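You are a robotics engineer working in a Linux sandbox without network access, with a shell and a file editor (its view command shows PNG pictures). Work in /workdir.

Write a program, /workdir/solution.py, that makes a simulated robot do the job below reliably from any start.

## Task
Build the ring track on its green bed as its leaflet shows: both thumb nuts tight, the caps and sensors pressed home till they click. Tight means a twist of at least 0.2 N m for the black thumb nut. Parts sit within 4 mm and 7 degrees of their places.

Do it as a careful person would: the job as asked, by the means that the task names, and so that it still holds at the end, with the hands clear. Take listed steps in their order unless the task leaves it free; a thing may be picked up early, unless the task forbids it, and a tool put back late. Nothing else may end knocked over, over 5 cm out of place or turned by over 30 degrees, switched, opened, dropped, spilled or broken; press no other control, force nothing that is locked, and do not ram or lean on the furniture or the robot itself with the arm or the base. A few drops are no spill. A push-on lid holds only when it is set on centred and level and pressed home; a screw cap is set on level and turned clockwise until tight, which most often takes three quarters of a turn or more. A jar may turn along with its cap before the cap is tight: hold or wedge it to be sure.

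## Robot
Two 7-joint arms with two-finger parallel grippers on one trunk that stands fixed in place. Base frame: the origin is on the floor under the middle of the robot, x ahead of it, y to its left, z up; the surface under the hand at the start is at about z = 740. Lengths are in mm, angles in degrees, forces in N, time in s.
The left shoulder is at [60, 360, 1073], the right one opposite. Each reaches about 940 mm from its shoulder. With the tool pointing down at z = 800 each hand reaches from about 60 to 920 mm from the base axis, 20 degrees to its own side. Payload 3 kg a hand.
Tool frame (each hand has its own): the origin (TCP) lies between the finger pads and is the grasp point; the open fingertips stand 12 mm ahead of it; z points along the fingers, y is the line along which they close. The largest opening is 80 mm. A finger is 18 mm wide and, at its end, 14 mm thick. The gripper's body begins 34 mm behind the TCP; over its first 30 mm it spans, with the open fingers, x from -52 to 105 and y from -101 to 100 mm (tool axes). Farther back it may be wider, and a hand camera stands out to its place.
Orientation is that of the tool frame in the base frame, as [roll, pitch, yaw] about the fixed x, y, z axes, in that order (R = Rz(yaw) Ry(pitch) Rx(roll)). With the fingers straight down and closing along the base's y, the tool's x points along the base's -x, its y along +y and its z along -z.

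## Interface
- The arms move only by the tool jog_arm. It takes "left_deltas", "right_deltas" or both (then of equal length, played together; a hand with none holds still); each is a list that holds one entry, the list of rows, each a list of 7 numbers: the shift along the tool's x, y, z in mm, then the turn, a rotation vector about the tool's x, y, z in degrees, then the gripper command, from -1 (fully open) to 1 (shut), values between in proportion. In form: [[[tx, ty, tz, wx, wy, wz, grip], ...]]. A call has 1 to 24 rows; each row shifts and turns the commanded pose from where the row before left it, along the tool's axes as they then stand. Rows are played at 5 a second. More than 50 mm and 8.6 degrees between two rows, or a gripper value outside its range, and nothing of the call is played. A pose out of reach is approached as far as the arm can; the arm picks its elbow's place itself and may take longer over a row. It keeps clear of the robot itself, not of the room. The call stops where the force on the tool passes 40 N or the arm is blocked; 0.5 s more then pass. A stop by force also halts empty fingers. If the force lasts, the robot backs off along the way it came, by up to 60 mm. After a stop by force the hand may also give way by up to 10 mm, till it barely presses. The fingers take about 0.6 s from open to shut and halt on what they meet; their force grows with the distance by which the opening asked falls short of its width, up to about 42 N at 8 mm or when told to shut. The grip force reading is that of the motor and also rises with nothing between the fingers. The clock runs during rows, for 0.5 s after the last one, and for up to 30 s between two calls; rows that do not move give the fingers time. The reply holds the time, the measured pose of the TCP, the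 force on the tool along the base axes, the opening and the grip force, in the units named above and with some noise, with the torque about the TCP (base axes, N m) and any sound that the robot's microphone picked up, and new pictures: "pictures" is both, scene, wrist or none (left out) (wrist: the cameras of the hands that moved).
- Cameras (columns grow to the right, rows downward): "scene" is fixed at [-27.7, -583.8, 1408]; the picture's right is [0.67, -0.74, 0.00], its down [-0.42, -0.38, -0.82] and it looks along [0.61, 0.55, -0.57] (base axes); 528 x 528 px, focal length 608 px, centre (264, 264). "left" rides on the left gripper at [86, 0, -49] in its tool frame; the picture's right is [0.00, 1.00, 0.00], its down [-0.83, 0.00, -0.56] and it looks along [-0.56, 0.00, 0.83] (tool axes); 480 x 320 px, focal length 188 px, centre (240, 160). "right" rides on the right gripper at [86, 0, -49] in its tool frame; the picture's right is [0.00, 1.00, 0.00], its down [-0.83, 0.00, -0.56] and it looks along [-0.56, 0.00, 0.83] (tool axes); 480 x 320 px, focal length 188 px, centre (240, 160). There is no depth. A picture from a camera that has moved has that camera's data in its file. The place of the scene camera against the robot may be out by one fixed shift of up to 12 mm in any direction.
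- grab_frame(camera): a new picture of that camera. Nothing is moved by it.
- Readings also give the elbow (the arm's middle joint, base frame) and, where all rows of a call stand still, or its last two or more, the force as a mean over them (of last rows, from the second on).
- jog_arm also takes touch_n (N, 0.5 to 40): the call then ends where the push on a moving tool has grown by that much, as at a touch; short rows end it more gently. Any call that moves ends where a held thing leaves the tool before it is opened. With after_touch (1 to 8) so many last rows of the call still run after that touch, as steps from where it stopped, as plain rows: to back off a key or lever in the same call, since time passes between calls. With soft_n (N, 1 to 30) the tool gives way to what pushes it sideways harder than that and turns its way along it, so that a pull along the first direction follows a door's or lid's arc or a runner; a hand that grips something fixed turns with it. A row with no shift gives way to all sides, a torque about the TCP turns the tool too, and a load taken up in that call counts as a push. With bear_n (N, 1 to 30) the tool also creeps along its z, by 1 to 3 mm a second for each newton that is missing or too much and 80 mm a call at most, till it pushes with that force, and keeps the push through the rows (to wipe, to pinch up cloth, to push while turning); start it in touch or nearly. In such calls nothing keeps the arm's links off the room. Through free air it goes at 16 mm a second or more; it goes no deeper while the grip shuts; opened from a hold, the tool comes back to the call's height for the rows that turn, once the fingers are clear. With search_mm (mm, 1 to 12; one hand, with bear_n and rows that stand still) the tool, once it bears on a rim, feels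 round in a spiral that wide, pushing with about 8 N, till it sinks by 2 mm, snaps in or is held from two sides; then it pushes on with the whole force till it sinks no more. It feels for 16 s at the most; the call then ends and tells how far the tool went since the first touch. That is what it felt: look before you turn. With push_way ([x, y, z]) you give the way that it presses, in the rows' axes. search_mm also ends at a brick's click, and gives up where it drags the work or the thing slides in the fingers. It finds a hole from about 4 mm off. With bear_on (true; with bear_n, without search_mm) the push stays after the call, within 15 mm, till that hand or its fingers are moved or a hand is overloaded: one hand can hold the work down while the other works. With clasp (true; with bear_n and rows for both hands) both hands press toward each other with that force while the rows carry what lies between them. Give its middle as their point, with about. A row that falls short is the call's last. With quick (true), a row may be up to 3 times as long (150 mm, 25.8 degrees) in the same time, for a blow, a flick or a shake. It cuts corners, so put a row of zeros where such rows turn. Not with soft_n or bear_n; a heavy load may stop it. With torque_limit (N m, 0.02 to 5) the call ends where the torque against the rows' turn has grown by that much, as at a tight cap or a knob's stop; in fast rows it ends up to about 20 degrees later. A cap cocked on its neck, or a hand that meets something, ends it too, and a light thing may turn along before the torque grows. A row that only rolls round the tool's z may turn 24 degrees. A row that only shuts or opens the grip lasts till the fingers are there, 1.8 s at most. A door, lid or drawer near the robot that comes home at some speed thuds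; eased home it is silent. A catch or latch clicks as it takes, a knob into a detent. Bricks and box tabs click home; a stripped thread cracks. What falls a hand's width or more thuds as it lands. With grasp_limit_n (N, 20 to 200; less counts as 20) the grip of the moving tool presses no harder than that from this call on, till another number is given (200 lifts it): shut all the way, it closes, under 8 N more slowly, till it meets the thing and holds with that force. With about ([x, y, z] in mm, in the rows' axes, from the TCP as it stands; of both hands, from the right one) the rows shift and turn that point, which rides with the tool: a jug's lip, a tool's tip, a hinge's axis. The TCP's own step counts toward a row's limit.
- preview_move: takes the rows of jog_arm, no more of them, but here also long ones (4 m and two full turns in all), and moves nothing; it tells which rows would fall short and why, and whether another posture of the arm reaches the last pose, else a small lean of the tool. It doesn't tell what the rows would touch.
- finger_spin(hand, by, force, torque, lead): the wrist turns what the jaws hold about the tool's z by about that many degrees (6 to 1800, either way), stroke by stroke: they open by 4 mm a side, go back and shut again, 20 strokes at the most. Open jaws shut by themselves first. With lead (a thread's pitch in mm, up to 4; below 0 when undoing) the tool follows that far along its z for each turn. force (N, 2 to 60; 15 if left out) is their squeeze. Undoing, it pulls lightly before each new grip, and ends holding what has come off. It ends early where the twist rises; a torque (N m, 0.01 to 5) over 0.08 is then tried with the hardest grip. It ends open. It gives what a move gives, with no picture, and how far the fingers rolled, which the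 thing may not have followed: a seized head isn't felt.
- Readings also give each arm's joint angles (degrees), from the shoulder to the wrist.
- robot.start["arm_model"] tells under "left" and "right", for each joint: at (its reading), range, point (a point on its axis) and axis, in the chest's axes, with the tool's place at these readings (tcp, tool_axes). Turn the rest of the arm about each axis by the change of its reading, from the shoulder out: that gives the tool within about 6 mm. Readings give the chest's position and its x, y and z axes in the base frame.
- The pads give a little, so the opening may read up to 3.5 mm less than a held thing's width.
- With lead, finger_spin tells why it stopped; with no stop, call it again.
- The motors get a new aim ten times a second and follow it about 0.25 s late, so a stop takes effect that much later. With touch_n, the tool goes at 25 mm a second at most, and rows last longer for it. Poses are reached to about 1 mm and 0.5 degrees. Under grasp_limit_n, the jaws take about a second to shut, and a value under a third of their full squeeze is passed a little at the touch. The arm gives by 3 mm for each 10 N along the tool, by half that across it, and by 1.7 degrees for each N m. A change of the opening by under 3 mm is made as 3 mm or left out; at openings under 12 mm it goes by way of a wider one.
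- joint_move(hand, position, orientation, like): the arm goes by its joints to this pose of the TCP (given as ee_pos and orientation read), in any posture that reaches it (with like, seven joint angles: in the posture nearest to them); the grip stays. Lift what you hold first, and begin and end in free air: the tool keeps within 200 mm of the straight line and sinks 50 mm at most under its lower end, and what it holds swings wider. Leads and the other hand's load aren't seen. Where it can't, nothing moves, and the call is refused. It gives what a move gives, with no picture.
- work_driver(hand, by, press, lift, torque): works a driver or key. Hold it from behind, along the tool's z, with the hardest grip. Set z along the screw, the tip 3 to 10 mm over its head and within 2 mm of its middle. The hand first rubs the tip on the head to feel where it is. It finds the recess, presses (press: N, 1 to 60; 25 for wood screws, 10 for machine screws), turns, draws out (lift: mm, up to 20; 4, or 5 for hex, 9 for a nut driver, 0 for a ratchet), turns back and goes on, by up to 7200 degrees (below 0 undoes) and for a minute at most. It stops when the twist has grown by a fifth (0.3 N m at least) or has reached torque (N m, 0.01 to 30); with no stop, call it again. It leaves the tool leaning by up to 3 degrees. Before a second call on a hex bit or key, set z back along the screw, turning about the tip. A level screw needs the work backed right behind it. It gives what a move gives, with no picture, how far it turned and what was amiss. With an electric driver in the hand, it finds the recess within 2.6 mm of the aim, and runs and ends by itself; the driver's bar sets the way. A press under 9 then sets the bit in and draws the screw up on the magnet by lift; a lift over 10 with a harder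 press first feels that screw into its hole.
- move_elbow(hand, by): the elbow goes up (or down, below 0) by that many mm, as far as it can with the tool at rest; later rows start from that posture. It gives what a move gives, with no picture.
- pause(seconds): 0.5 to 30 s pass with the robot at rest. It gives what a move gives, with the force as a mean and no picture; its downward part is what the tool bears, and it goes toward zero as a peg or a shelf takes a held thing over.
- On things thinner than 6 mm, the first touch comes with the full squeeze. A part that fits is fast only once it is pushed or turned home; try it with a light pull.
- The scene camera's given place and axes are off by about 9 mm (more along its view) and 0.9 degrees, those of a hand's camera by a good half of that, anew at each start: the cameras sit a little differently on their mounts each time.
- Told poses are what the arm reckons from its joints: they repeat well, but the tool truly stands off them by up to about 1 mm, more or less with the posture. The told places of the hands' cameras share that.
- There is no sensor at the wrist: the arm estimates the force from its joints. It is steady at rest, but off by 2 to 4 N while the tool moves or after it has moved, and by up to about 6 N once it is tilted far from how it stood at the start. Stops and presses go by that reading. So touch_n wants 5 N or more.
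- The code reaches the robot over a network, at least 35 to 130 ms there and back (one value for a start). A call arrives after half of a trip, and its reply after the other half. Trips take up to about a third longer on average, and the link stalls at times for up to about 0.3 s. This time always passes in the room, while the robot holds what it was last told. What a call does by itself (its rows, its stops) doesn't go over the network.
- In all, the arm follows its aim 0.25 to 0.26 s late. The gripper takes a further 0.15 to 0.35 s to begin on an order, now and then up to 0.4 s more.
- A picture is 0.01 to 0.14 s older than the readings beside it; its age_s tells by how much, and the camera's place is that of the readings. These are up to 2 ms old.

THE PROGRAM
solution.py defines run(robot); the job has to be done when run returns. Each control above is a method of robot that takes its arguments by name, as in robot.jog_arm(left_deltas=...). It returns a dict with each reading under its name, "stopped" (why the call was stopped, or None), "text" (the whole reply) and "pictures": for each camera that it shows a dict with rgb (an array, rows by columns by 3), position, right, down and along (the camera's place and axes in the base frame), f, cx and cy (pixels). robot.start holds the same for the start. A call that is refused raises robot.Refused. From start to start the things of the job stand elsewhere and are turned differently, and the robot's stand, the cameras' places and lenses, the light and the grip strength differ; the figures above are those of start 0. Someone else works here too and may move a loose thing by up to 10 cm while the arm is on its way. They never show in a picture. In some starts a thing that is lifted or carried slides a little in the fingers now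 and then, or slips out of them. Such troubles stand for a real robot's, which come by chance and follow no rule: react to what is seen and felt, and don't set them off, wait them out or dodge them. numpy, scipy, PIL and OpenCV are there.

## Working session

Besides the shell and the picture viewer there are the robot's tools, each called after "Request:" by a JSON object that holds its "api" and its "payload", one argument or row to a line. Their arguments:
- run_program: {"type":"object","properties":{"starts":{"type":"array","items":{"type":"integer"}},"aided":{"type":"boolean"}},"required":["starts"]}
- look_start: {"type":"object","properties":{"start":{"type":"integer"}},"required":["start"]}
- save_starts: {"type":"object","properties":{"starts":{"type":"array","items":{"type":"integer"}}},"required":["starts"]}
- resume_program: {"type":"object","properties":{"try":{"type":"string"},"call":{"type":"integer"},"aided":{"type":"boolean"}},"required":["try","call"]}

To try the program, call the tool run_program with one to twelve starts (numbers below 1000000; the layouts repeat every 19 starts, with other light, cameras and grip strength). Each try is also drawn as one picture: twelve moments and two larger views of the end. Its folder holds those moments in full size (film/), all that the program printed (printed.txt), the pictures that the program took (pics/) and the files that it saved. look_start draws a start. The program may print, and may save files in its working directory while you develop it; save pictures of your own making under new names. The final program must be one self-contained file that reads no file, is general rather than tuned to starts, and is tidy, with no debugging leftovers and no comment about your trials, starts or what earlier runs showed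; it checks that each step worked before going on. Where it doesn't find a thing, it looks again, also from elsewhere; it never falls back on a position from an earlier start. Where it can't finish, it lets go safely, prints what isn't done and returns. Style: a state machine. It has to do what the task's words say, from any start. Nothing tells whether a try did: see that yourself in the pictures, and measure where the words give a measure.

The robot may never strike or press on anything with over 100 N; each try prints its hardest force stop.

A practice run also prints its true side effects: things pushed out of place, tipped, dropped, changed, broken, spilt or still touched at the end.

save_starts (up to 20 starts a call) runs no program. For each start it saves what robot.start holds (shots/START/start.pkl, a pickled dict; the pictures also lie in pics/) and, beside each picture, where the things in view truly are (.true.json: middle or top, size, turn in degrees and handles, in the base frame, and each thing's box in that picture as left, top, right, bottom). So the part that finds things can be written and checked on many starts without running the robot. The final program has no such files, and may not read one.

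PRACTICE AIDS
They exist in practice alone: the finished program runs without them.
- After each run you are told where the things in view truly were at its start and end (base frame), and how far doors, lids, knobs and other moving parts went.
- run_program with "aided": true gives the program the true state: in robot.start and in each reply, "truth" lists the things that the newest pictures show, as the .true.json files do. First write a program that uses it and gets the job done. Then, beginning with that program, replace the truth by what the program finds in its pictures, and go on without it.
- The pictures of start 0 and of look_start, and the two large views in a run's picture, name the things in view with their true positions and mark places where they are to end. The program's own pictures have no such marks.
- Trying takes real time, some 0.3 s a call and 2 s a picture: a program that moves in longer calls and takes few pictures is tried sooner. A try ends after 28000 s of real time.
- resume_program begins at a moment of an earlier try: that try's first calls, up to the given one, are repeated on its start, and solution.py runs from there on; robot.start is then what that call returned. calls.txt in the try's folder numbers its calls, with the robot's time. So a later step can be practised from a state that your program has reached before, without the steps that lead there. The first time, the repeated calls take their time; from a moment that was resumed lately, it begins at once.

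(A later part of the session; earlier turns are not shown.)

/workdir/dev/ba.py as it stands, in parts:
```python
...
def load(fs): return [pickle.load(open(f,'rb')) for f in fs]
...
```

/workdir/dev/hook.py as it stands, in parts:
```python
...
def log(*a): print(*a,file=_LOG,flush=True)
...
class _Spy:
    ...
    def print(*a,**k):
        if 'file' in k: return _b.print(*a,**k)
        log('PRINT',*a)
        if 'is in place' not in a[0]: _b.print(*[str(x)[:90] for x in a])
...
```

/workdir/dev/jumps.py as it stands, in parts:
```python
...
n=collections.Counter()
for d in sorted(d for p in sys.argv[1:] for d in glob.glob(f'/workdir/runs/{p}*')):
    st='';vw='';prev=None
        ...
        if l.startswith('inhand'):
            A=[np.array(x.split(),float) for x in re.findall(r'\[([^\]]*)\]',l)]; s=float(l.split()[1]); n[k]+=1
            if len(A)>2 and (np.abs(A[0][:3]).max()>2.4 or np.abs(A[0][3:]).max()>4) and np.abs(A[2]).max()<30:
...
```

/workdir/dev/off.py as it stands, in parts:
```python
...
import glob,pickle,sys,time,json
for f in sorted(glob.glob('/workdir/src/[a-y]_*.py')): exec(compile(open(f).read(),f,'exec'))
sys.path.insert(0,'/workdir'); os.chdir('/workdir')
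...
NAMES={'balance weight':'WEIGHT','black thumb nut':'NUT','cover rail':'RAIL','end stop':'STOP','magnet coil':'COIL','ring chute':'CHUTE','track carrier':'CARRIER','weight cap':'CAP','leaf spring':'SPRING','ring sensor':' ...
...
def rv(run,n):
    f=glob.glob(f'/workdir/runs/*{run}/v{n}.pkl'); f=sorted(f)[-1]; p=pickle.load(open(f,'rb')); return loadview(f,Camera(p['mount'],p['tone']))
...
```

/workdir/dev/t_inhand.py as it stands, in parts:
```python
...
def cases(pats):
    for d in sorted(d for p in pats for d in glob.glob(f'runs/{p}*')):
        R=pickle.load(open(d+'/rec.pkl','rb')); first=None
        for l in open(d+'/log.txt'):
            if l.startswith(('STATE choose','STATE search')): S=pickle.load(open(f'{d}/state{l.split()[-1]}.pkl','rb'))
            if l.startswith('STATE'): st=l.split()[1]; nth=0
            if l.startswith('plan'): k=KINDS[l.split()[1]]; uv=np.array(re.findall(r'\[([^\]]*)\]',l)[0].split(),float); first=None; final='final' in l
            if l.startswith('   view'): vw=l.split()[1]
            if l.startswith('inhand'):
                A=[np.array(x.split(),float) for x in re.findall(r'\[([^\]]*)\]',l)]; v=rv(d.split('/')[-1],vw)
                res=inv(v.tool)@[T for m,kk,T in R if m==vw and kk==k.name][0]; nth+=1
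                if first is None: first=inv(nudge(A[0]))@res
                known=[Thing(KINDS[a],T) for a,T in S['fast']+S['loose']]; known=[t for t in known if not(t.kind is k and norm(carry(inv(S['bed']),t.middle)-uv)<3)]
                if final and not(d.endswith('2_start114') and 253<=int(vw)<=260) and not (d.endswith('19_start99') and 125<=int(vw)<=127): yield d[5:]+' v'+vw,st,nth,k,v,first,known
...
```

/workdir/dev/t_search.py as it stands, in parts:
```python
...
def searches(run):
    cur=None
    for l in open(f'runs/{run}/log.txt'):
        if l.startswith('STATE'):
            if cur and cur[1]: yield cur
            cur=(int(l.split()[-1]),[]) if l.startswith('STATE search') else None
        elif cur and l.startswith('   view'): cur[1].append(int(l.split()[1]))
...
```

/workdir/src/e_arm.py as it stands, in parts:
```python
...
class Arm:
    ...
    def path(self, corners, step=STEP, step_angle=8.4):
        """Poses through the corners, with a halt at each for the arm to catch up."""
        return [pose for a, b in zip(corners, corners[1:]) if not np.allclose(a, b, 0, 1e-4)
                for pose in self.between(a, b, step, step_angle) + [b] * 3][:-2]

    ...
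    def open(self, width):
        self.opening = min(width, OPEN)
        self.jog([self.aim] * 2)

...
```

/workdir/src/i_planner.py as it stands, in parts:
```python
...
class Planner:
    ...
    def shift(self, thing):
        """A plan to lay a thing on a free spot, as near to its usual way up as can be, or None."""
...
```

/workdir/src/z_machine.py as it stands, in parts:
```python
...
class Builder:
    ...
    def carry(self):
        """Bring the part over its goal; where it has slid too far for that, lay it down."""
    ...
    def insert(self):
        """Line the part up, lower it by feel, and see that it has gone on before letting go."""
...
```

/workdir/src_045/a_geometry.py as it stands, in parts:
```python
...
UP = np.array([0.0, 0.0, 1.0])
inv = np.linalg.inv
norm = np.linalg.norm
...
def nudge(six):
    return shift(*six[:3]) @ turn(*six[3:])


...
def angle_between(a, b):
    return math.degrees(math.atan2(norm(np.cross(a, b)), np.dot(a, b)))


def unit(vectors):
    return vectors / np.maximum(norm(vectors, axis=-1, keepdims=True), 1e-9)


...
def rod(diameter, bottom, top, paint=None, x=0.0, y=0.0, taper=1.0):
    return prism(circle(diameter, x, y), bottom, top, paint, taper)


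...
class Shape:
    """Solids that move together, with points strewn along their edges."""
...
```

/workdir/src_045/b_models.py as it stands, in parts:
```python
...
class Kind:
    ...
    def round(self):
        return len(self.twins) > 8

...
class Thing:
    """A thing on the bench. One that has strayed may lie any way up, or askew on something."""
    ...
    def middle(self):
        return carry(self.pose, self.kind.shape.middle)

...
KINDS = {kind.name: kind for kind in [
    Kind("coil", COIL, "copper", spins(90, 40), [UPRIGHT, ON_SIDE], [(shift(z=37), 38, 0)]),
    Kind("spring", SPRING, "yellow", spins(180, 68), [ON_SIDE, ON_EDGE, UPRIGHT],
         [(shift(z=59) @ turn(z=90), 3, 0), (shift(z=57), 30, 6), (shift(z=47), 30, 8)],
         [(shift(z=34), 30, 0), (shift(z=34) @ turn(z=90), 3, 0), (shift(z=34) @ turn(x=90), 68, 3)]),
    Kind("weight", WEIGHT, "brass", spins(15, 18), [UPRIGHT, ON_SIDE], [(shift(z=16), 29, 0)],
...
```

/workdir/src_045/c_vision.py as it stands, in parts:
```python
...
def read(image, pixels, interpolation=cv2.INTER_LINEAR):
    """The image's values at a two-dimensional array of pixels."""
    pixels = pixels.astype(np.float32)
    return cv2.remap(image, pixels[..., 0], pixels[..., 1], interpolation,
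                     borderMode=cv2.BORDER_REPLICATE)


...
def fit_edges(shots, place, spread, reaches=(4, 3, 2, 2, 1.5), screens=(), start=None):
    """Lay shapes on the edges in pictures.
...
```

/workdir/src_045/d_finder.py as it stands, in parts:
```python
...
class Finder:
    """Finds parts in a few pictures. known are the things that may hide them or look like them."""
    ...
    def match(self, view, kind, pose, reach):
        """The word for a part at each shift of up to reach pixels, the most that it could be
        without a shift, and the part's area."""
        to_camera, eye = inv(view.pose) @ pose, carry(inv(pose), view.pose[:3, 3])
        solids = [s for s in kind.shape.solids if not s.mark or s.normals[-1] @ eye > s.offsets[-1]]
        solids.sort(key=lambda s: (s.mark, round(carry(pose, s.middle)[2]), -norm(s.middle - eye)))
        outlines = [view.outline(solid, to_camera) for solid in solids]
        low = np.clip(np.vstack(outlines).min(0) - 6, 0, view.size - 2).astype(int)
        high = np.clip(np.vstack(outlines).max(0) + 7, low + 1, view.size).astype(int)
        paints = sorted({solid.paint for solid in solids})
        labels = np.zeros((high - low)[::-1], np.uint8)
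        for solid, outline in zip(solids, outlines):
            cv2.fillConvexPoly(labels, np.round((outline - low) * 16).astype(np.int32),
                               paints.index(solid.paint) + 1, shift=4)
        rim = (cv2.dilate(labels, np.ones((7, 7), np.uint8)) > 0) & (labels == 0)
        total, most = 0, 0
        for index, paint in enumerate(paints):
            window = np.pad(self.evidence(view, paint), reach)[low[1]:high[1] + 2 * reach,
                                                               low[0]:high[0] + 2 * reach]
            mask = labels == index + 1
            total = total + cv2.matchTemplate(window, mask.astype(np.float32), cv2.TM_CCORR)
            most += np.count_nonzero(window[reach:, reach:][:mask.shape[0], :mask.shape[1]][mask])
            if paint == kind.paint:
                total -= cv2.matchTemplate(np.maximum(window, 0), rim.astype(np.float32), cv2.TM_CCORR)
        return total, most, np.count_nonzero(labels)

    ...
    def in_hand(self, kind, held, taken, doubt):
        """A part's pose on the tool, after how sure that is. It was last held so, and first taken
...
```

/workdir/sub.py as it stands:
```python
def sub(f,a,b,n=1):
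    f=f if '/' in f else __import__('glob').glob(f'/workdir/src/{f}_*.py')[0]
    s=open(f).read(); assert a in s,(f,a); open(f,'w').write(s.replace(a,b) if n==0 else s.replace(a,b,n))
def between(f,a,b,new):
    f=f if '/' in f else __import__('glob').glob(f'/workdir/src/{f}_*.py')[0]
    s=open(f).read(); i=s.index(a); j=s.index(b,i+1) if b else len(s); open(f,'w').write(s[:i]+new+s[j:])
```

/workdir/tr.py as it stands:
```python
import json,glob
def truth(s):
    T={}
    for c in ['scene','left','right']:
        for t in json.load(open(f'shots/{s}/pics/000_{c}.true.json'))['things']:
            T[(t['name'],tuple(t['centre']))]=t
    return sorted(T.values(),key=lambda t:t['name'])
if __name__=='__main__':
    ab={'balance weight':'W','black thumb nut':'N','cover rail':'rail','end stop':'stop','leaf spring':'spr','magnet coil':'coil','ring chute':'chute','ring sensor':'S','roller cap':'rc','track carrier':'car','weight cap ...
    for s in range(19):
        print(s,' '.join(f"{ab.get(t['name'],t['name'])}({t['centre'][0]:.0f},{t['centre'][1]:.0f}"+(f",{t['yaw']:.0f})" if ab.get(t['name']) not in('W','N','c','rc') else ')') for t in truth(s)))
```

View /workdir/v/a.png

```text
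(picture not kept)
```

```bash
cd /workdir && sed -n 1,60p src/b_models.py && python - <<'EOF'
import sys; sys.path.insert(0,'.')
from tr import truth
for s in range(19):
    print(s,[(t['size'],t.get('turn')) for t in truth(s) if t['name']=='ring sensor'])
print([t for t in truth(0) if t['name']=='ring sensor'][0])
EOF
```

```text
# ----------------------------------------------------------------------------------------------
# The kit, as its leaflet shows it. The bed's frame lies on the table under its middle: x along
# the bed to the right, y toward the leaflet.
# ----------------------------------------------------------------------------------------------

TABLE_Z = 740.0
SLANT = 12.0
SLANT_UP = turn(y=SLANT)[:3, 2]


def socket(x, base, length):
    """A slanted socket for a leaf spring that stands on a face (or hangs from it: length < 0)."""
    mouth = carry(shift(x, 0, base) @ turn(y=SLANT), block(14, 40.6, length - 1, length).high)
    foot = mouth - np.outer((mouth[:, 2] - base) / SLANT_UP[2], SLANT_UP)
    return Solid(foot, mouth, "dark") if length > 0 else Solid(mouth, foot, "dark")


BED = Shape([block(222.8, 62.8, 0, 18, "green", 4), block(14, 14, 18, 74.7, "dark"),
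             rod(8, 18, 46, "steel", -94), rod(8, 18, 46, "steel", 94),
             socket(-60.8, 18, 28.8), socket(45.2, 18, 28.8)]
            + [solid for x in (-70, 70) for y in (-39.7, 39.7)
               for solid in (box(x - 10, x + 10, y - 8.3, y + 8.3, 0, 3.3, "green"),
                             rod(9, 3.3, 6.5, "dark", x, y))])
BED_OUTLINE = Shape([solid for solid in BED.solids if solid.paint == "green"], creases=False)
RACK = Shape([block(45, 186, 0, 22, "wood", 2), hole(circle(12, 0, 29), 22),
              hole(circle(12, 0, 72), 22)])
RACK_SLOTS = [shift(0, y, 6) @ turn(y=tilt) for tilt in (0, 5, -5) for y in (-71, -23)]
COIL = Shape([block(37.6, 37.6, 0, 3, "dark", 2), block(34, 34, 3, 37, "copper", 4),
              block(37.6, 37.6, 37, 40, "dark", 2), hole(rectangle(-7.5, 7.5, -7.5, 7.5), 40)])
SPRING = Shape([Solid(block(1.4, 27, 0, 1).low, block(3, 30, 0, 2.5).high, "yellow"),
                block(3, 30, 2.5, 65.5, "yellow"),
                Solid(block(3, 30, 0, 65.5).high, block(1.4, 27, 0, 68).high, "yellow")])
WEIGHT = Shape([rod(29.2, 0, 18, "brass"), hole(circle(9), 18),
                hole(circle(9), 0).moved(turn(x=180))])
CAP = Shape([rod(17.6, 0, 9, "dark"), rod(17.6, 9, 12.6, "dark", taper=0.84),
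             hole(circle(8), 0).moved(turn(x=180))])
CARRIER = Shape([block(139.4, 41.4, 18.3, 27.3, "red"), socket(-53, 18.3, -17.3),
                 socket(53, 18.3, -17.3), box(-17.6, 3.6, -12.5, 12.5, 4.5, 18.3, "dark"),
                 rod(8, 27.3, 54.5, "steel", -36, 10), rod(8, 27.3, 54.5, "steel", 36, 10)])


def through(outline, height):
    """The two mouths of a hole through a plate."""
    mirrored = (np.array(outline) * [1, -1])[::-1]
    return [hole(outline, height), hole(mirrored, 0).moved(turn(x=180))]


CHUTE = Shape([block(220, 44, 0, 9.6, "grey"), rod(6, 9.6, 20, "steel", 97.5, -12),
               rod(6, 9.6, 20, "steel", 97.5, 12)]
              + through(circle(8.2, -38, 10), 9.6) + through(circle(8.2, 34, 10), 9.6))
RAIL = Shape([block(184.4, 40, 0, 9, "blue", 3)]
             + through(circle(8.2, -28.5, 10), 9) + through(circle(8.2, 43.5, 10), 9)
             + through(circle(11.6, -78.5, -8), 9) + through(circle(11.6, 78.5, -8), 9)
             + through(rectangle(-59.5, 59.5, -12.7, -9), 9))
NUT = Shape([rod(15, 0, 8, "dark"), rod(25.4, 8, 17.5, "dark")] + through(circle(8), 17.5))
STOP = Shape([block(22, 42, 0, 13.8, "white", 2)]
             + through(circle(6, 0, -12), 13.8) + through(circle(6, 0, 12), 13.8))
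SENSOR = Shape([rod(11.8, 0, 8, "steel"), rod(16, 8, 28, "orange"), rod(7.7, 28, 33, "dark")])
ROLLER = Shape([rod(23.5, 0, 14, "dark"), hole(circle(10), 14)])
TAPE = Shape([block(19, 640, -2, -1, "yellow")])
0 [([16.0, 16.0, 33.0], None), ([16.0, 16.0, 33.0], None)]
1 [([16.0, 16.0, 33.0], None), ([16.0, 16.0, 33.0], None)]
2 [([16.0, 16.0, 33.0], None), ([16.0, 16.0, 33.0], None)]
3 [([16.0, 16.0, 33.0], None), ([16.0, 16.0, 33.0], None)]
4 [([16.0, 16.0, 33.0], None), ([16.0, 16.0, 33.0], None)]
5 [([16.0, 16.0, 33.0], None), ([16.0, 16.0, 33.0], None)]
6 [([16.0, 16.0, 33.0], None), ([16.0, 16.0, 33.0], None)]
7 [([16.0, 16.0, 33.0], None), ([16.0, 16.0, 33.0], None)]
8 [([16.0, 16.0, 33.0], None), ([16.0, 16.0, 33.0], None)]
9 [([16.0, 16.0, 33.0], None), ([16.0, 16.0, 33.0], None)]
10 [([16.0, 16.0, 33.0], None), ([16.0, 16.0, 33.0], None)]
11 [([16.0, 16.0, 33.0], None), ([16.0, 16.0, 33.0], None)]
12 [([16.0, 16.0, 33.0], None), ([16.0, 16.0, 33.0], None)]
13 [([16.0, 16.0, 33.0], None), ([16.0, 16.0, 33.0], None)]
14 [([16.0, 16.0, 33.0], None), ([16.0, 16.0, 33.0], None)]
15 [([16.0, 16.0, 33.0], None), ([16.0, 16.0, 33.0], None)]
16 [([16.0, 16.0, 33.0], None), ([16.0, 16.0, 33.0], None)]
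17 [([16.0, 16.0, 33.0], None), ([16.0, 16.0, 33.0], None)]
18 [([16.0, 16.0, 33.0], None), ([16.0, 16.0, 33.0], None)]
{'name': 'ring sensor', 'centre': [703.0, -363.0, 748.0], 'size': [16.0, 16.0, 33.0], 'yaw': -128.0, 'tilt': 90, 'foot_top_z': [740.0, 756.0], 'box': [248, 175, 261, 185]}
```

```bash
cd /workdir && sed -n 60,193p src/a_geometry.py
```

```text
def angle_between(a, b):
    return math.degrees(math.atan2(norm(np.cross(a, b)), np.dot(a, b)))


def unit(vectors):
    return vectors / np.maximum(norm(vectors, axis=-1, keepdims=True), 1e-9)


def gap(a, b):
    """Distance and angle between two poses."""
    return norm(a[:3, 3] - b[:3, 3]), norm(turn_of(inv(a) @ b))


# ----------------------------------------------------------------------------------------------
# Shapes
# ----------------------------------------------------------------------------------------------

class Solid:
    """A convex body between two rings of points. A mark is a flat one: a hole in a face."""

    def __init__(self, low, high, paint, mark=False):
        self.low, self.high, self.paint, self.mark = low, high, paint, mark
        self.corners = np.vstack([low, high])
        self.middle = self.corners.mean(0)
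        cap = np.cross(low[len(low) // 3] - low[0], low[-(len(low) // 3)] - low[0])
        sides = np.cross(np.roll(low, -1, 0) - low, high - low)
        self.normals = unit(np.vstack([sides, -cap, cap]))
        self.offsets = (self.normals * np.vstack([low, low[0], high[0]])).sum(1)

    def moved(self, pose):
        return Solid(carry(pose, self.low), carry(pose, self.high), self.paint, self.mark)

    def edges(self):
        """Each edge as its two ends and the normals of its two faces."""
        count = len(self.low)
        for i in range(count):
            after = (i + 1) % count
            if self.mark:
                yield self.high[i], self.high[after], self.normals[-1], self.normals[-1] * 0.5
                continue
            yield self.high[i], self.high[after], self.normals[i], self.normals[-1]
            yield self.low[i], self.low[after], self.normals[i], self.normals[-2]
            yield self.low[i], self.high[i], self.normals[i], self.normals[(i - 1) % count]

    def points(self):
        """Points strewn along its edges."""
        return np.vstack([np.linspace(a, b, min(math.ceil(norm(b - a) / 4), 60), endpoint=False)
                          for a, b, _, _ in self.edges()])

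    def distance(self, points):
        """A lower bound of the points' distance; below zero inside."""
        return (points @ self.normals.T - self.offsets).max(1)

    def hides(self, eye, points, margin):
        """Whether this body, grown by margin, lies between the eye and each point."""
        outside = self.normals @ eye - self.offsets - margin
        rate = (points - eye) @ self.normals.T
        rate[np.abs(rate) < 1e-9] = 1e-9
        crossing = -outside / rate
        enter = np.where(rate < 0, crossing, 0).max(1)
        leave = np.where(rate > 0, crossing, 1).min(1)
        return enter < leave


def prism(outline, bottom, top, paint, taper=1.0, mark=False):
    outline = np.array(outline, float)
    middle = outline.mean(0)
    upper = middle + (outline - middle) * taper
    level = np.ones(len(outline))
    return Solid(np.c_[outline, bottom * level], np.c_[upper, top * level], paint, mark)


def rectangle(x0, x1, y0, y1, radius=0.0):
    corners = [(x1 - radius, y1 - radius), (x0 + radius, y1 - radius),
               (x0 + radius, y0 + radius), (x1 - radius, y0 + radius)]
    if not radius:
        return corners
    return [(x + radius * math.cos(a), y + radius * math.sin(a))
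            for k, (x, y) in enumerate(corners)
            for a in np.radians(90 * k + np.arange(0, 91, 30))]


def circle(diameter, x=0.0, y=0.0):
    angles = np.radians(np.arange(0, 360, 15))
    return np.c_[x + diameter / 2 * np.cos(angles), y + diameter / 2 * np.sin(angles)]


def box(x0, x1, y0, y1, bottom, top, paint=None, radius=0.0):
    return prism(rectangle(x0, x1, y0, y1, radius), bottom, top, paint)


def block(length, width, bottom, top, paint=None, radius=0.0):
    return box(-length / 2, length / 2, -width / 2, width / 2, bottom, top, paint, radius)


def rod(diameter, bottom, top, paint=None, x=0.0, y=0.0, taper=1.0):
    return prism(circle(diameter, x, y), bottom, top, paint, taper)


def hole(outline, height):
    return prism(outline, height - 0.01, height, "hole", mark=True)


class Shape:
    """Solids that move together, with points strewn along their edges."""

    SPACING = 2.0

    def __init__(self, solids, creases=True):
        self.solids = list(solids)
        self.bodies = [solid for solid in self.solids if not solid.mark]
        self.corners = np.vstack([solid.corners for solid in self.bodies])
        self.middle = (self.corners.min(0) + self.corners.max(0)) / 2
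        self.radius = norm(self.corners - self.middle, axis=1).max()
        rows = []
        for solid in self.solids:
            for a, b, one, other in solid.edges():
                count = math.ceil(norm(b - a) / self.SPACING)
                step = (b - a) / count
                rows += [np.r_[a + (k + 0.5) * step, step, one, other] for k in range(count)]
        self.points, self.steps, self.one, self.other = np.split(np.array(rows), 4, axis=1)
        self.sharp = creases & ((self.one * self.other).sum(1) < 0.75)

    def seen_from(self, eye):
        """Indices of the edge points that show from the eye."""
        sight = eye - self.points
        one, other = (self.one * sight).sum(1) > 0, (self.other * sight).sum(1) > 0
        shown = np.flatnonzero((one ^ other) | (one & other & self.sharp))
        for solid in self.bodies:
            shown = shown[~solid.hides(eye, self.points[shown], -0.1)]
        return shown
```

```bash
cd /workdir && cp -r src src_048 && cat > /tmp/b.py <<'EOF'
exec(open('/workdir/dev/off.py').read())
import multiprocessing as mp
k=KINDS['sensor']; C=[]
for d in sorted(glob.glob('runs/04[68]_*')):
    R=pickle.load(open(d+'/rec.pkl','rb')); kind=None
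    for l in open(d+'/log.txt'):
        if l.startswith('STATE'): st=l.split()[1]
        if l.startswith('plan'): kind=l.split()[1]
        if l.startswith('   view'): vw=l.split()[1]
        if l.startswith('inhand') and kind=='sensor' and st in('carry','set_down'):
            v=rv(d[5:],vw); T=[T for m,kk,T in R if m==vw and kk=='sensor'][0]; m=carry(T,k.shape.middle)
            t=min([t for t in v.truth if t['name']=='ring sensor'],key=lambda t:norm(t['centre']-m))
            if abs(t.get('tilt',0)-angle_between(T[:3,2],UP))<2 and norm(t['centre']-m)<8: C.append((v,inv(v.tool)@shift(*(t['centre']-m))@T))
print(len(C))
def mk(p):
    ds,ls,db,lb,dk,lk,z0,ch=p
    tip=[rod(ds,z0,ls,'steel')] if ch<=0 else [rod(ds-2*ch,z0,z0+ch,'steel',taper=ds/(ds-2*ch)),rod(ds,z0+ch,ls,'steel')]
    return Shape(tip+[rod(db,ls,lb,'orange'),rod(dk,lb,lk,'dark')])
def score(p):
    S=mk(p); o=[];X=[]
    for v,H in C:
        c=shift(*carry(H,k.shape.middle))
        x,s=fit_edges([(v,S)],lambda x:[inv(v.camera.mount)@c@nudge(x)@inv(c)@H],(.5,.5,.5,.5,.5,.5),(3,2,1.5)); o.append(s);X.append(x)
    return np.mean(o)-.02*np.sum(np.mean(X,0)[:3]**2),np.mean(X,0)[:3]
p=np.array([11.8,8,16,28,7.7,33,0,0.]); best=score(p); print(best)
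with mp.get_context('fork').Pool(2) as P:
  for step in(.5,.5,.3,.2):
    for i in range(8):
        Q=[p+np.eye(8)[i]*step*s*(2 if i==7 else 1) for s in(1,-1)]
        for q,r in zip(Q,P.map(score,Q)):
            if r[0]>best[0]: best,p=r,q
    print(p,best,flush=True)
EOF
timeout 560 python /tmp/b.py
```

```text
91
(np.float64(0.6488486856334167), array([0.01, 0.01, 0.07]))
[11.8  8.  15.5 28.   7.7 33.   0.5  0. ] (np.float64(0.6648461394460923), array([ 0.03, -0.  ,  0.04]))
[11.8  8.  15.5 28.   7.7 33.   1.   0. ] (np.float64(0.6723509588693073), array([0.04, 0.  , 0.04]))
[11.8  8.  15.8 27.7  7.7 33.   0.7  0. ] (np.float64(0.6872174040266045), array([0.03, 0.  , 0.05]))
[12.   8.  15.8 27.7  7.7 33.   0.9  0. ] (np.float64(0.6879284106601463), array([ 0.03, -0.  ,  0.06]))
```

```bash
cd /workdir && cat > dev/t_chain.py <<'EOF'
# replay the in-hand measurements of recorded runs as chains, against truth
import os
SRC=os.environ.get('SRC','src')
exec(open('/workdir/dev/off.py').read().replace('/workdir/src/','/workdir/'+SRC+'/'))
import multiprocessing as mp
NM={v.lower():k for k,v in NAMES.items()}
def chains(pats,kinds):
    for d in sorted(d for p in pats for d in glob.glob(f'runs/{p}*')):
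        R=pickle.load(open(d+'/rec.pkl','rb')); ch=None
        for l in open(d+'/log.txt'):
            if l.startswith(('STATE choose','STATE search')): sf=f'{d}/state{l.split()[-1]}.pkl'
            if l.startswith('STATE'): st=l.split()[1]; nth=0
            if l.startswith('plan'):
                k=l.split()[1]; uv=np.array(re.findall(r'\[([^\]]*)\]',l)[0].split(),float); ch=dict(run=d[5:],k=k,uv=uv,sf=sf,items=[])
                if k in kinds: yield ch
            if l.startswith('   view'): vw=l.split()[1]
            if l.startswith('inhand'):
                A=[np.array(x.split(),float) for x in re.findall(r'\[([^\]]*)\]',l)]; nth+=1
                ch['items'].append((vw,st,nth,A[0],[T for m,kk,T in R if m==vw and kk==k][0]))
def one(ch):
    k=KINDS[ch['k']]; S=pickle.load(open(ch['sf'],'rb')); out=[]; first=None
    known=[Thing(KINDS[a],T) for a,T in S['fast']+S['loose']]; known=[t for t in known if not(t.kind is k and norm(carry(inv(S['bed']),t.middle)-ch['uv'])<3)]
    for vw,st,nth,d,T in ch['items']:
        v=rv(ch['run'],vw)
        if first is None: first=held=inv(nudge(d))@inv(v.tool)@T
        F=Finder([v],known); s,held=F.in_hand(k,held,first,(.25 if nth==3 else .04)+.08*(k.name=='spring'))
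        W=v.tool@held; m=carry(W,k.shape.middle); t=min([t for t in v.truth if t['name']==NM[k.name]],key=lambda t:norm(t['centre']-m),default=None)
        if not t or norm(t['centre']-m)>25: continue
        def err(H):
            W=v.tool@H; return v.tool[:3,:3].T@(carry(W,k.shape.middle)-t['centre']),angle_between(W[:3,2],UP)-t.get('tilt',0)
        e,a=err(held); e1=a1=None
        if nth<3 and norm(e)<3 and abs(a)<4:
            rng=np.random.default_rng(int(vw)); sl=np.r_[unit(-v.tool[2,:3]*(1,0,1))*rng.uniform(2,8)+rng.uniform(-1,1,3)*(1,0,1),0,rng.uniform(-12,12)*(rng.random()<.5),0]; h=inv(nudge(sl))@held
            e1,a1=err(F.in_hand(k,h,h,.04)[1])
        out.append((ch['run'],vw,k.name,st,s,e,a,e1,a1))
    return out
C=[c for c in list(chains(sys.argv[2:],sys.argv[1].split(','))) if c['items']]
with mp.get_context('fork').Pool(2) as P: O=[x for o in P.map(one,C,1) for x in o]
for k in sys.argv[1].split(','):
    o=[x for x in O if x[2]==k]; e=np.array([norm(x[5]) for x in o]); a=np.abs([x[6] for x in o]); q=[x for x in o if x[7] is not None]; e1=np.array([norm(x[7]) for x in q]); a1=np.abs([x[8] for x in q])
    print(f'{k:8} n{len(o)} sure {np.median([x[4] for x in o]):.2f} err mean {e.mean():.2f} >3: {(e>3).sum()} tilt>5: {(a>5).sum()} >10: {(a>10).sum()} | slid n{len(q)} mean {e1.mean():.2f} >3: {(e1>3).sum()} tilt>5: {(a1>5).sum()} >10: {(a1>10).sum()}')
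    if os.environ.get('V'):
        for x in o:
            if norm(x[5])>3 or abs(x[6])>5: print('  ',*x[:4],round(x[4],2),x[5].round(1),round(x[6]))
EOF
time SRC=src_048 V=1 python dev/t_chain.py sensor 046 048 042 035 | head -70
```

```text
sensor   n307 sure 0.68 err mean 1.69 >3: 44 tilt>5: 36 >10: 22 | slid n246 mean 2.07 >3: 38 tilt>5: 39 >10: 8
   035_start157 150 sensor carry 0.47 [ 2.1  0.2 -2.7] -8
   035_start157 151 sensor set_down 0.58 [ 1.3 -0.1 -2.1] -8
   035_start159 142 sensor carry 0.56 [ 2.9  0.6 -1.5] -7
   035_start159 143 sensor set_down 0.55 [ 3.7  0.2 -2. ] -7
   035_start159 149 sensor carry 0.49 [ 2.2  0.  -2.7] -1
   035_start159 165 sensor carry 0.5 [-1.5 -0.3  2.8] 0
   035_start159 166 sensor set_down 0.64 [-1.7 -0.9  2.4] -1
   035_start160 157 sensor carry 0.52 [2.3 0.2 0. ] -6
   035_start164 138 sensor carry 0.67 [ 2.9  0.  -1. ] -1
   035_start164 139 sensor insert 0.7 [ 2.8  0.1 -1.8] -2
   035_start166 37 sensor carry 0.73 [-1.9 -1.3  2. ] 0
   042_start173 179 sensor carry 0.63 [ 2.6  0.3 -1.6] 0
   042_start175 38 sensor set_down 0.87 [-2.   0.9  3.1] -1
   042_start178 180 sensor set_down 0.48 [ 2.9  0.1 -1.4] -2
   046_start180 152 sensor carry 0.71 [ 1.2  0.2 -2.9] 1
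   046_start185 32 sensor carry 0.64 [-3.   0.3  2.3] 1
   046_start186 149 sensor carry 0.42 [ 2.8  1.1 -2.1] 0
   046_start186 157 sensor set_down 0.44 [ 3.2  1.  -0.4] 2
   046_start186 165 sensor insert 0.39 [ 2.9 -0.5 -0.2] 0
   046_start189 139 sensor carry 0.45 [ 2.7 -0.2 -1.7] 0
   046_start189 161 sensor insert 0.72 [-5.1 -0.2  1.3] 6
   046_start189 162 sensor insert 0.73 [-5.4  0.6  1.7] -7
   046_start189 163 sensor insert 0.59 [-6.2  0.4  1.8] -15
   046_start190 25 sensor carry 0.26 [ 2.2  1.  -2.3] 0
   046_start190 26 sensor set_down 0.4 [ 1.1  0.3 -0.2] 6
   046_start190 157 sensor carry 0.39 [ 2.4 -0.1 -1.9] 0
   046_start190 163 sensor carry 0.48 [ 3.3  0.1 -1.6] -6
   046_start190 164 sensor set_down 0.53 [-1.1 -0.  -0.2] -7
   046_start190 170 sensor carry 0.68 [-2.5 -0.3 -1.8] -1
   048_start193 152 sensor carry 0.48 [ 3.4 -0.1 -2.4] 0
   048_start195 152 sensor carry 0.44 [ 3.3  0.7 -2.3] -7
   048_start195 153 sensor set_down 0.55 [ 2.8  0.2 -1.9] -8
   048_start196 147 sensor set_down 0.48 [-3.9  0.   3.2] 0
   048_start196 155 sensor insert 0.46 [-2.  -0.3  0.1] 15
   048_start196 156 sensor insert 0.57 [-2.1 -0.2  0.3] -14
   048_start196 157 sensor insert 0.57 [-2.4 -0.2  0.3] -15
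   048_start196 158 sensor carry 0.56 [-2.3 -0.2  0.2] -15
   048_start196 159 sensor insert 0.58 [-2.1 -0.7 -0. ] -15
   048_start196 160 sensor insert 0.6 [-1.6  0.3  0.1] -15
   048_start196 161 sensor insert 0.58 [-2.6 -0.7 -0.3] -14
   048_start196 162 sensor insert 0.57 [-2.3 -0.6 -0.3] -14
   048_start196 163 sensor carry 0.59 [-2.3 -0.7 -0.4] -14
   048_start196 164 sensor insert 0.58 [-2.6 -0.3 -0.4] -16
   048_start196 173 sensor insert 0.47 [-3.5  0.2  1. ] 15
   048_start196 174 sensor insert 0.54 [-4.   0.2  0.8] -14
   048_start196 175 sensor insert 0.58 [-3.1 -0.5  1.4] -14
   048_start196 176 sensor carry 0.55 [-3.1 -0.5  1.3] -14
   048_start196 177 sensor insert 0.54 [-2.8 -0.4  1. ] -15
   048_start196 178 sensor insert 0.56 [-3.4 -0.3  0.8] -15
   048_start196 179 sensor insert 0.53 [-3.5 -0.7  1. ] -16
   048_start196 180 sensor insert 0.54 [-3.4 -0.1  0.7] -16
   048_start196 181 sensor carry 0.53 [-3.3 -0.1  0.7] -16
   048_start196 182 sensor insert 0.57 [-2.9 -0.4  1. ] -16
   048_start196 191 sensor insert 0.49 [-2.8  0.   0.3] -14
   048_start196 222 sensor carry 0.38 [ 2.5  0.6 -2. ] -1
   048_start197 162 sensor carry 0.62 [-2.5  0.1  2.4] 0
   048_start197 163 sensor set_down 0.58 [-2.2  0.   2. ] 0
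   048_start197 176 sensor carry 0.51 [ 2.7 -0.4 -2.1] -8
   048_start197 177 sensor set_down 0.53 [ 3.2 -0.7 -1.9] -8
real	1m57.132s
user	3m48.713s
sys	0m1.327s
```

```bash
cd /workdir && PYTHONPATH=. python - <<'EOF'
from sub import *
sub('d',"solids.sort(key=lambda s: (s.mark, round(carry(pose, s.middle)[2]), -norm(s.middle - eye)))","solids.sort(key=lambda s: (s.mark, -abs(round(s.middle[2]) - eye[2]), -norm(s.middle - eye)))")
EOF
python dev/t_chain.py sensor 046 048 042 035 | head -70
PYTHONPATH=. python - <<'EOF'
from sub import *
sub('b','rod(11.8, 0, 8, "steel"), rod(16, 8, 28, "orange"), rod(7.7, 28, 33, "dark")','rod(11.9, 0.7, 8, "steel"), rod(15.8, 8, 27.7, "orange"), rod(7.7, 27.7, 33, "dark")')
EOF
V=1 python dev/t_chain.py sensor 046 048 042 035 | head -50
```

```text
sensor   n307 sure 0.68 err mean 1.55 >3: 37 tilt>5: 21 >10: 4 | slid n252 mean 1.91 >3: 31 tilt>5: 35 >10: 4
sensor   n307 sure 0.69 err mean 1.78 >3: 42 tilt>5: 15 >10: 1 | slid n251 mean 2.03 >3: 37 tilt>5: 30 >10: 5
   035_start157 150 sensor carry 0.54 [ 2.3  0.1 -2.5] -7
   035_start157 151 sensor set_down 0.61 [ 1.5 -0.  -1.9] -7
   035_start158 139 sensor insert 0.69 [-4.6  0.3  2.3] -1
   035_start158 140 sensor insert 0.7 [ 2.2 -0.1 -2.1] -1
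   035_start158 153 sensor set_down 0.34 [ 2.4  0.2 -2.5] 0
   035_start159 143 sensor set_down 0.54 [ 3.5  0.1 -1.1] -1
   035_start159 149 sensor carry 0.51 [ 2.5  0.1 -2.9] -1
   035_start160 150 sensor carry 0.63 [ 0.9  0.7 -1.9] -7
   035_start160 151 sensor set_down 0.58 [ 1.7  0.3 -2.1] -7
   035_start162 136 sensor carry 0.72 [ 2.6 -0.1 -1.4] -1
   035_start162 137 sensor insert 0.74 [ 2.5  0.3 -1.9] -1
   035_start163 159 sensor insert 0.77 [ 2.7 -0.7 -1.3] -1
   035_start164 138 sensor carry 0.67 [ 3.3  0.  -1.1] -1
   035_start164 139 sensor insert 0.73 [ 3.3  0.1 -2.1] -2
   035_start164 140 sensor insert 0.72 [ 2.9  0.2 -1.9] -2
   035_start166 37 sensor carry 0.7 [-2.8 -1.2  2.4] 0
   042_start173 179 sensor carry 0.6 [ 3.   0.3 -1.8] 0
   042_start175 37 sensor carry 0.8 [1.2 2.9 0.4] 0
   042_start178 180 sensor set_down 0.51 [ 3.2  0.1 -1.4] -1
   046_start180 152 sensor carry 0.77 [ 1.6  0.2 -3. ] 1
   046_start180 153 sensor insert 0.77 [ 1.8  0.4 -2.9] 0
   046_start186 142 sensor carry 0.62 [ 3.1 -0.7 -1.2] -7
   046_start186 143 sensor set_down 0.6 [ 2.5 -1.2 -1.9] -7
   046_start186 149 sensor carry 0.58 [ 3.2  1.1 -2.1] 0
   046_start186 157 sensor set_down 0.42 [ 2.8  1.  -0.7] 1
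   046_start189 139 sensor carry 0.44 [ 3.1 -0.2 -1.9] 0
   046_start189 153 sensor carry 0.44 [ 3.3 -0.  -0.2] -7
   046_start189 154 sensor set_down 0.47 [ 3.6 -0.5  0.4] -6
   046_start189 163 sensor insert 0.61 [-1.4 -0.   0.7] -8
   046_start190 25 sensor carry 0.29 [ 2.2  1.4 -2.3] 0
   046_start190 26 sensor set_down 0.31 [ 2.   0.8 -2.5] 6
   046_start190 163 sensor carry 0.48 [ 3.6  0.2 -1.7] -6
   046_start190 164 sensor set_down 0.53 [ 3.  -0.1 -2. ] -5
   046_start190 170 sensor carry 0.71 [-2.2 -0.4 -2. ] 0
   046_start190 171 sensor insert 0.78 [ 3.3  0.2 -0.3] 0
   046_start190 177 sensor carry 0.53 [ 3.   1.  -0.6] -1
   048_start193 152 sensor carry 0.46 [ 3.8 -0.1 -2.5] 0
   048_start195 152 sensor carry 0.45 [ 2.9  0.7 -1.6] 0
   048_start196 222 sensor carry 0.46 [ 3.1  0.5 -1.5] 0
   048_start197 154 sensor carry 0.6 [ 3.3  0.2 -0.2] 0
   048_start197 162 sensor carry 0.64 [-2.2  0.   2.3] 0
   048_start197 169 sensor carry 0.49 [ 1.4 -0.5 -5.6] 15
   048_start197 170 sensor insert 0.45 [ 4.2  0.4 -3.7] -1
   048_start197 171 sensor insert 0.59 [ 1.9  0.2 -2.5] -2
   048_start197 176 sensor carry 0.6 [ 3.  -0.3 -2.1] -8
   048_start197 177 sensor set_down 0.58 [ 3.5 -0.5 -1.9] -8
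```

```bash
cd /workdir && cp src_048/b_models.py src/b_models.py && diff -r src src_048; K=coil,spring,weight,cap,carrier,chute,rail,nut,stop; SRC=src_048 python dev/t_chain.py $K 048 ; python dev/t_chain.py $K 048
```

```text
diff -r src/d_finder.py src_048/d_finder.py
34c34
<         solids.sort(key=lambda s: (s.mark, -abs(round(s.middle[2]) - eye[2]), -norm(s.middle - eye)))
---
>         solids.sort(key=lambda s: (s.mark, round(carry(pose, s.middle)[2]), -norm(s.middle - eye)))
coil     n32 sure 0.69 err mean 1.17 >3: 0 tilt>5: 0 >10: 0 | slid n24 mean 1.36 >3: 0 tilt>5: 0 >10: 0
spring   n64 sure 0.67 err mean 1.23 >3: 0 tilt>5: 0 >10: 0 | slid n48 mean 2.42 >3: 11 tilt>5: 0 >10: 0
weight   n64 sure 0.75 err mean 1.11 >3: 0 tilt>5: 0 >10: 0 | slid n48 mean 1.20 >3: 2 tilt>5: 1 >10: 0
cap      n48 sure 0.64 err mean 1.10 >3: 0 tilt>5: 0 >10: 0 | slid n48 mean 1.85 >3: 7 tilt>5: 5 >10: 0
carrier  n34 sure 0.80 err mean 0.90 >3: 0 tilt>5: 0 >10: 0 | slid n26 mean 0.95 >3: 0 tilt>5: 0 >10: 0
chute    n33 sure 0.89 err mean 1.00 >3: 0 tilt>5: 0 >10: 0 | slid n25 mean 1.17 >3: 0 tilt>5: 0 >10: 0
rail     n33 sure 0.83 err mean 1.01 >3: 0 tilt>5: 0 >10: 0 | slid n25 mean 1.41 >3: 2 tilt>5: 1 >10: 1
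nut      n77 sure 0.53 err mean 1.10 >3: 0 tilt>5: 0 >10: 0 | slid n61 mean 2.05 >3: 10 tilt>5: 7 >10: 2
stop     n32 sure 0.74 err mean 1.12 >3: 0 tilt>5: 16 >10: 16 | slid n12 mean 1.94 >3: 1 tilt>5: 1 >10: 0
coil     n32 sure 0.69 err mean 1.17 >3: 0 tilt>5: 0 >10: 0 | slid n24 mean 1.36 >3: 0 tilt>5: 0 >10: 0
spring   n64 sure 0.67 err mean 1.23 >3: 0 tilt>5: 0 >10: 0 | slid n48 mean 2.42 >3: 11 tilt>5: 0 >10: 0
weight   n64 sure 0.75 err mean 1.11 >3: 0 tilt>5: 0 >10: 0 | slid n48 mean 1.20 >3: 2 tilt>5: 1 >10: 0
cap      n48 sure 0.64 err mean 1.10 >3: 0 tilt>5: 0 >10: 0 | slid n48 mean 1.85 >3: 7 tilt>5: 5 >10: 0
carrier  n34 sure 0.80 err mean 0.90 >3: 0 tilt>5: 0 >10: 0 | slid n26 mean 0.95 >3: 0 tilt>5: 0 >10: 0
chute    n33 sure 0.89 err mean 1.00 >3: 0 tilt>5: 0 >10: 0 | slid n25 mean 1.17 >3: 0 tilt>5: 0 >10: 0
rail     n33 sure 0.83 err mean 1.01 >3: 0 tilt>5: 0 >10: 0 | slid n25 mean 1.41 >3: 2 tilt>5: 1 >10: 1
nut      n77 sure 0.53 err mean 1.10 >3: 0 tilt>5: 0 >10: 0 | slid n61 mean 2.05 >3: 10 tilt>5: 7 >10: 2
stop     n32 sure 0.74 err mean 1.12 >3: 0 tilt>5: 16 >10: 16 | slid n12 mean 1.94 >3: 1 tilt>5: 1 >10: 0
```

```bash
cd /workdir && cat dev/t_survey.py dev/t_search.py | cut -c1-240
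```

```text
# scores of true and false candidates in the survey views of aided runs
exec(open('/workdir/dev/off.py').read())
NM={'weight':'balance weight','nut':'black thumb nut','rail':'cover rail','stop':'end stop','coil':'magnet coil','chute':'ring chute','carrier':'track carrier','cap':'weight cap','spring':'leaf spring','sensor':'ring sensor','roller':'bendi
_s=Finder.settle; G=[]
def settle(self,kind,spot,ways):
    r=_s(self,kind,spot,ways)
    if r[1] is not None and kind.name in NM: G.append((r[0],kind,r[1]))
    return r
Finder.settle=settle
for d in sorted(sum((glob.glob(f'runs/{a}*') for a in sys.argv[1:]),[])):
    run=d.split('/')[-1]; w0,arms,steps,pl=load_state(run,60); V=[rv(run,n) for n in range(13,23)]; G.clear()
    T={tuple(t['centre']):t['name'] for v in V for t in v.truth}
    w=World(w0.bed); w.find_fixtures(V); w.find_parts(V,collections.Counter(s.kind.name for s in steps),False,.45)
    w.find_clutter(V); CL=lambda w:[tuple(carry(inv(w.bed),t.middle)[:2].round().astype(int).tolist()) for t in w.clutter if carry(inv(w.bed),t.middle)[0]<395]
    good={};bad=[]
    for s,k,P in G:
        m=carry(P,k.shape.middle); c=min(T,key=lambda c:norm(c-m))
        if T[c]==NM[k.name] and norm(c-m)<5: good[c]=max(good.get(c,(0,)),(round(float(s),2),k.name))
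        else: bad.append((round(float(s),2),k.name,T[c] if norm(c-m)<25 else tuple(carry(inv(w.bed),m).round()[:2].tolist())))
    miss=[(n,c) for c,n in T.items() if n in NM.values() and n not in('leaf spring','bending roller') and c not in good]
    print(run[-8:],'low',*sorted(good.values())[:3],'false',*sorted([b for b in bad if b[2] not in NM.values()],key=by_first)[-2:],'miss',*miss,'n',len(w.loose),'tape',[carry(inv(w.bed),t.middle)[0].round().item() for t in w.tape],'clutter'
# t_search.py kind run... : replay the recorded searches for that kind, against truth
import sys
exec(open('/workdir/dev/off.py').read())
NM={'weight':'balance weight','nut':'black thumb nut','rail':'cover rail','stop':'end stop','coil':'magnet coil','chute':'ring chute','carrier':'track carrier','cap':'weight cap','spring':'leaf spring','sensor':'ring sensor'}
def searches(run):
    cur=None
    for l in open(f'runs/{run}/log.txt'):
        if l.startswith('STATE'):
            if cur and cur[1]: yield cur
            cur=(int(l.split()[-1]),[]) if l.startswith('STATE search') else None
        elif cur and l.startswith('   view'): cur[1].append(int(l.split()[1]))
def report(w,t,V):
    T=[x for v in V for x in v.truth or [] if x['name']==NM[t.kind.name]]
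    x=min(T,key=lambda x:norm(x['centre']-t.middle),default=None)
    return f"{t.kind.name}{carry(inv(w.bed),t.middle).round()} tilt {angle_between(t.pose[:3,2],UP):.0f} nz {abs(t.pose[2,0]):.2f} {'S' if t.strayed else ''}"+(f" err {norm(x['centre']-t.middle):.1f} true tilt {x.get('tilt')}" if x else ' N
```

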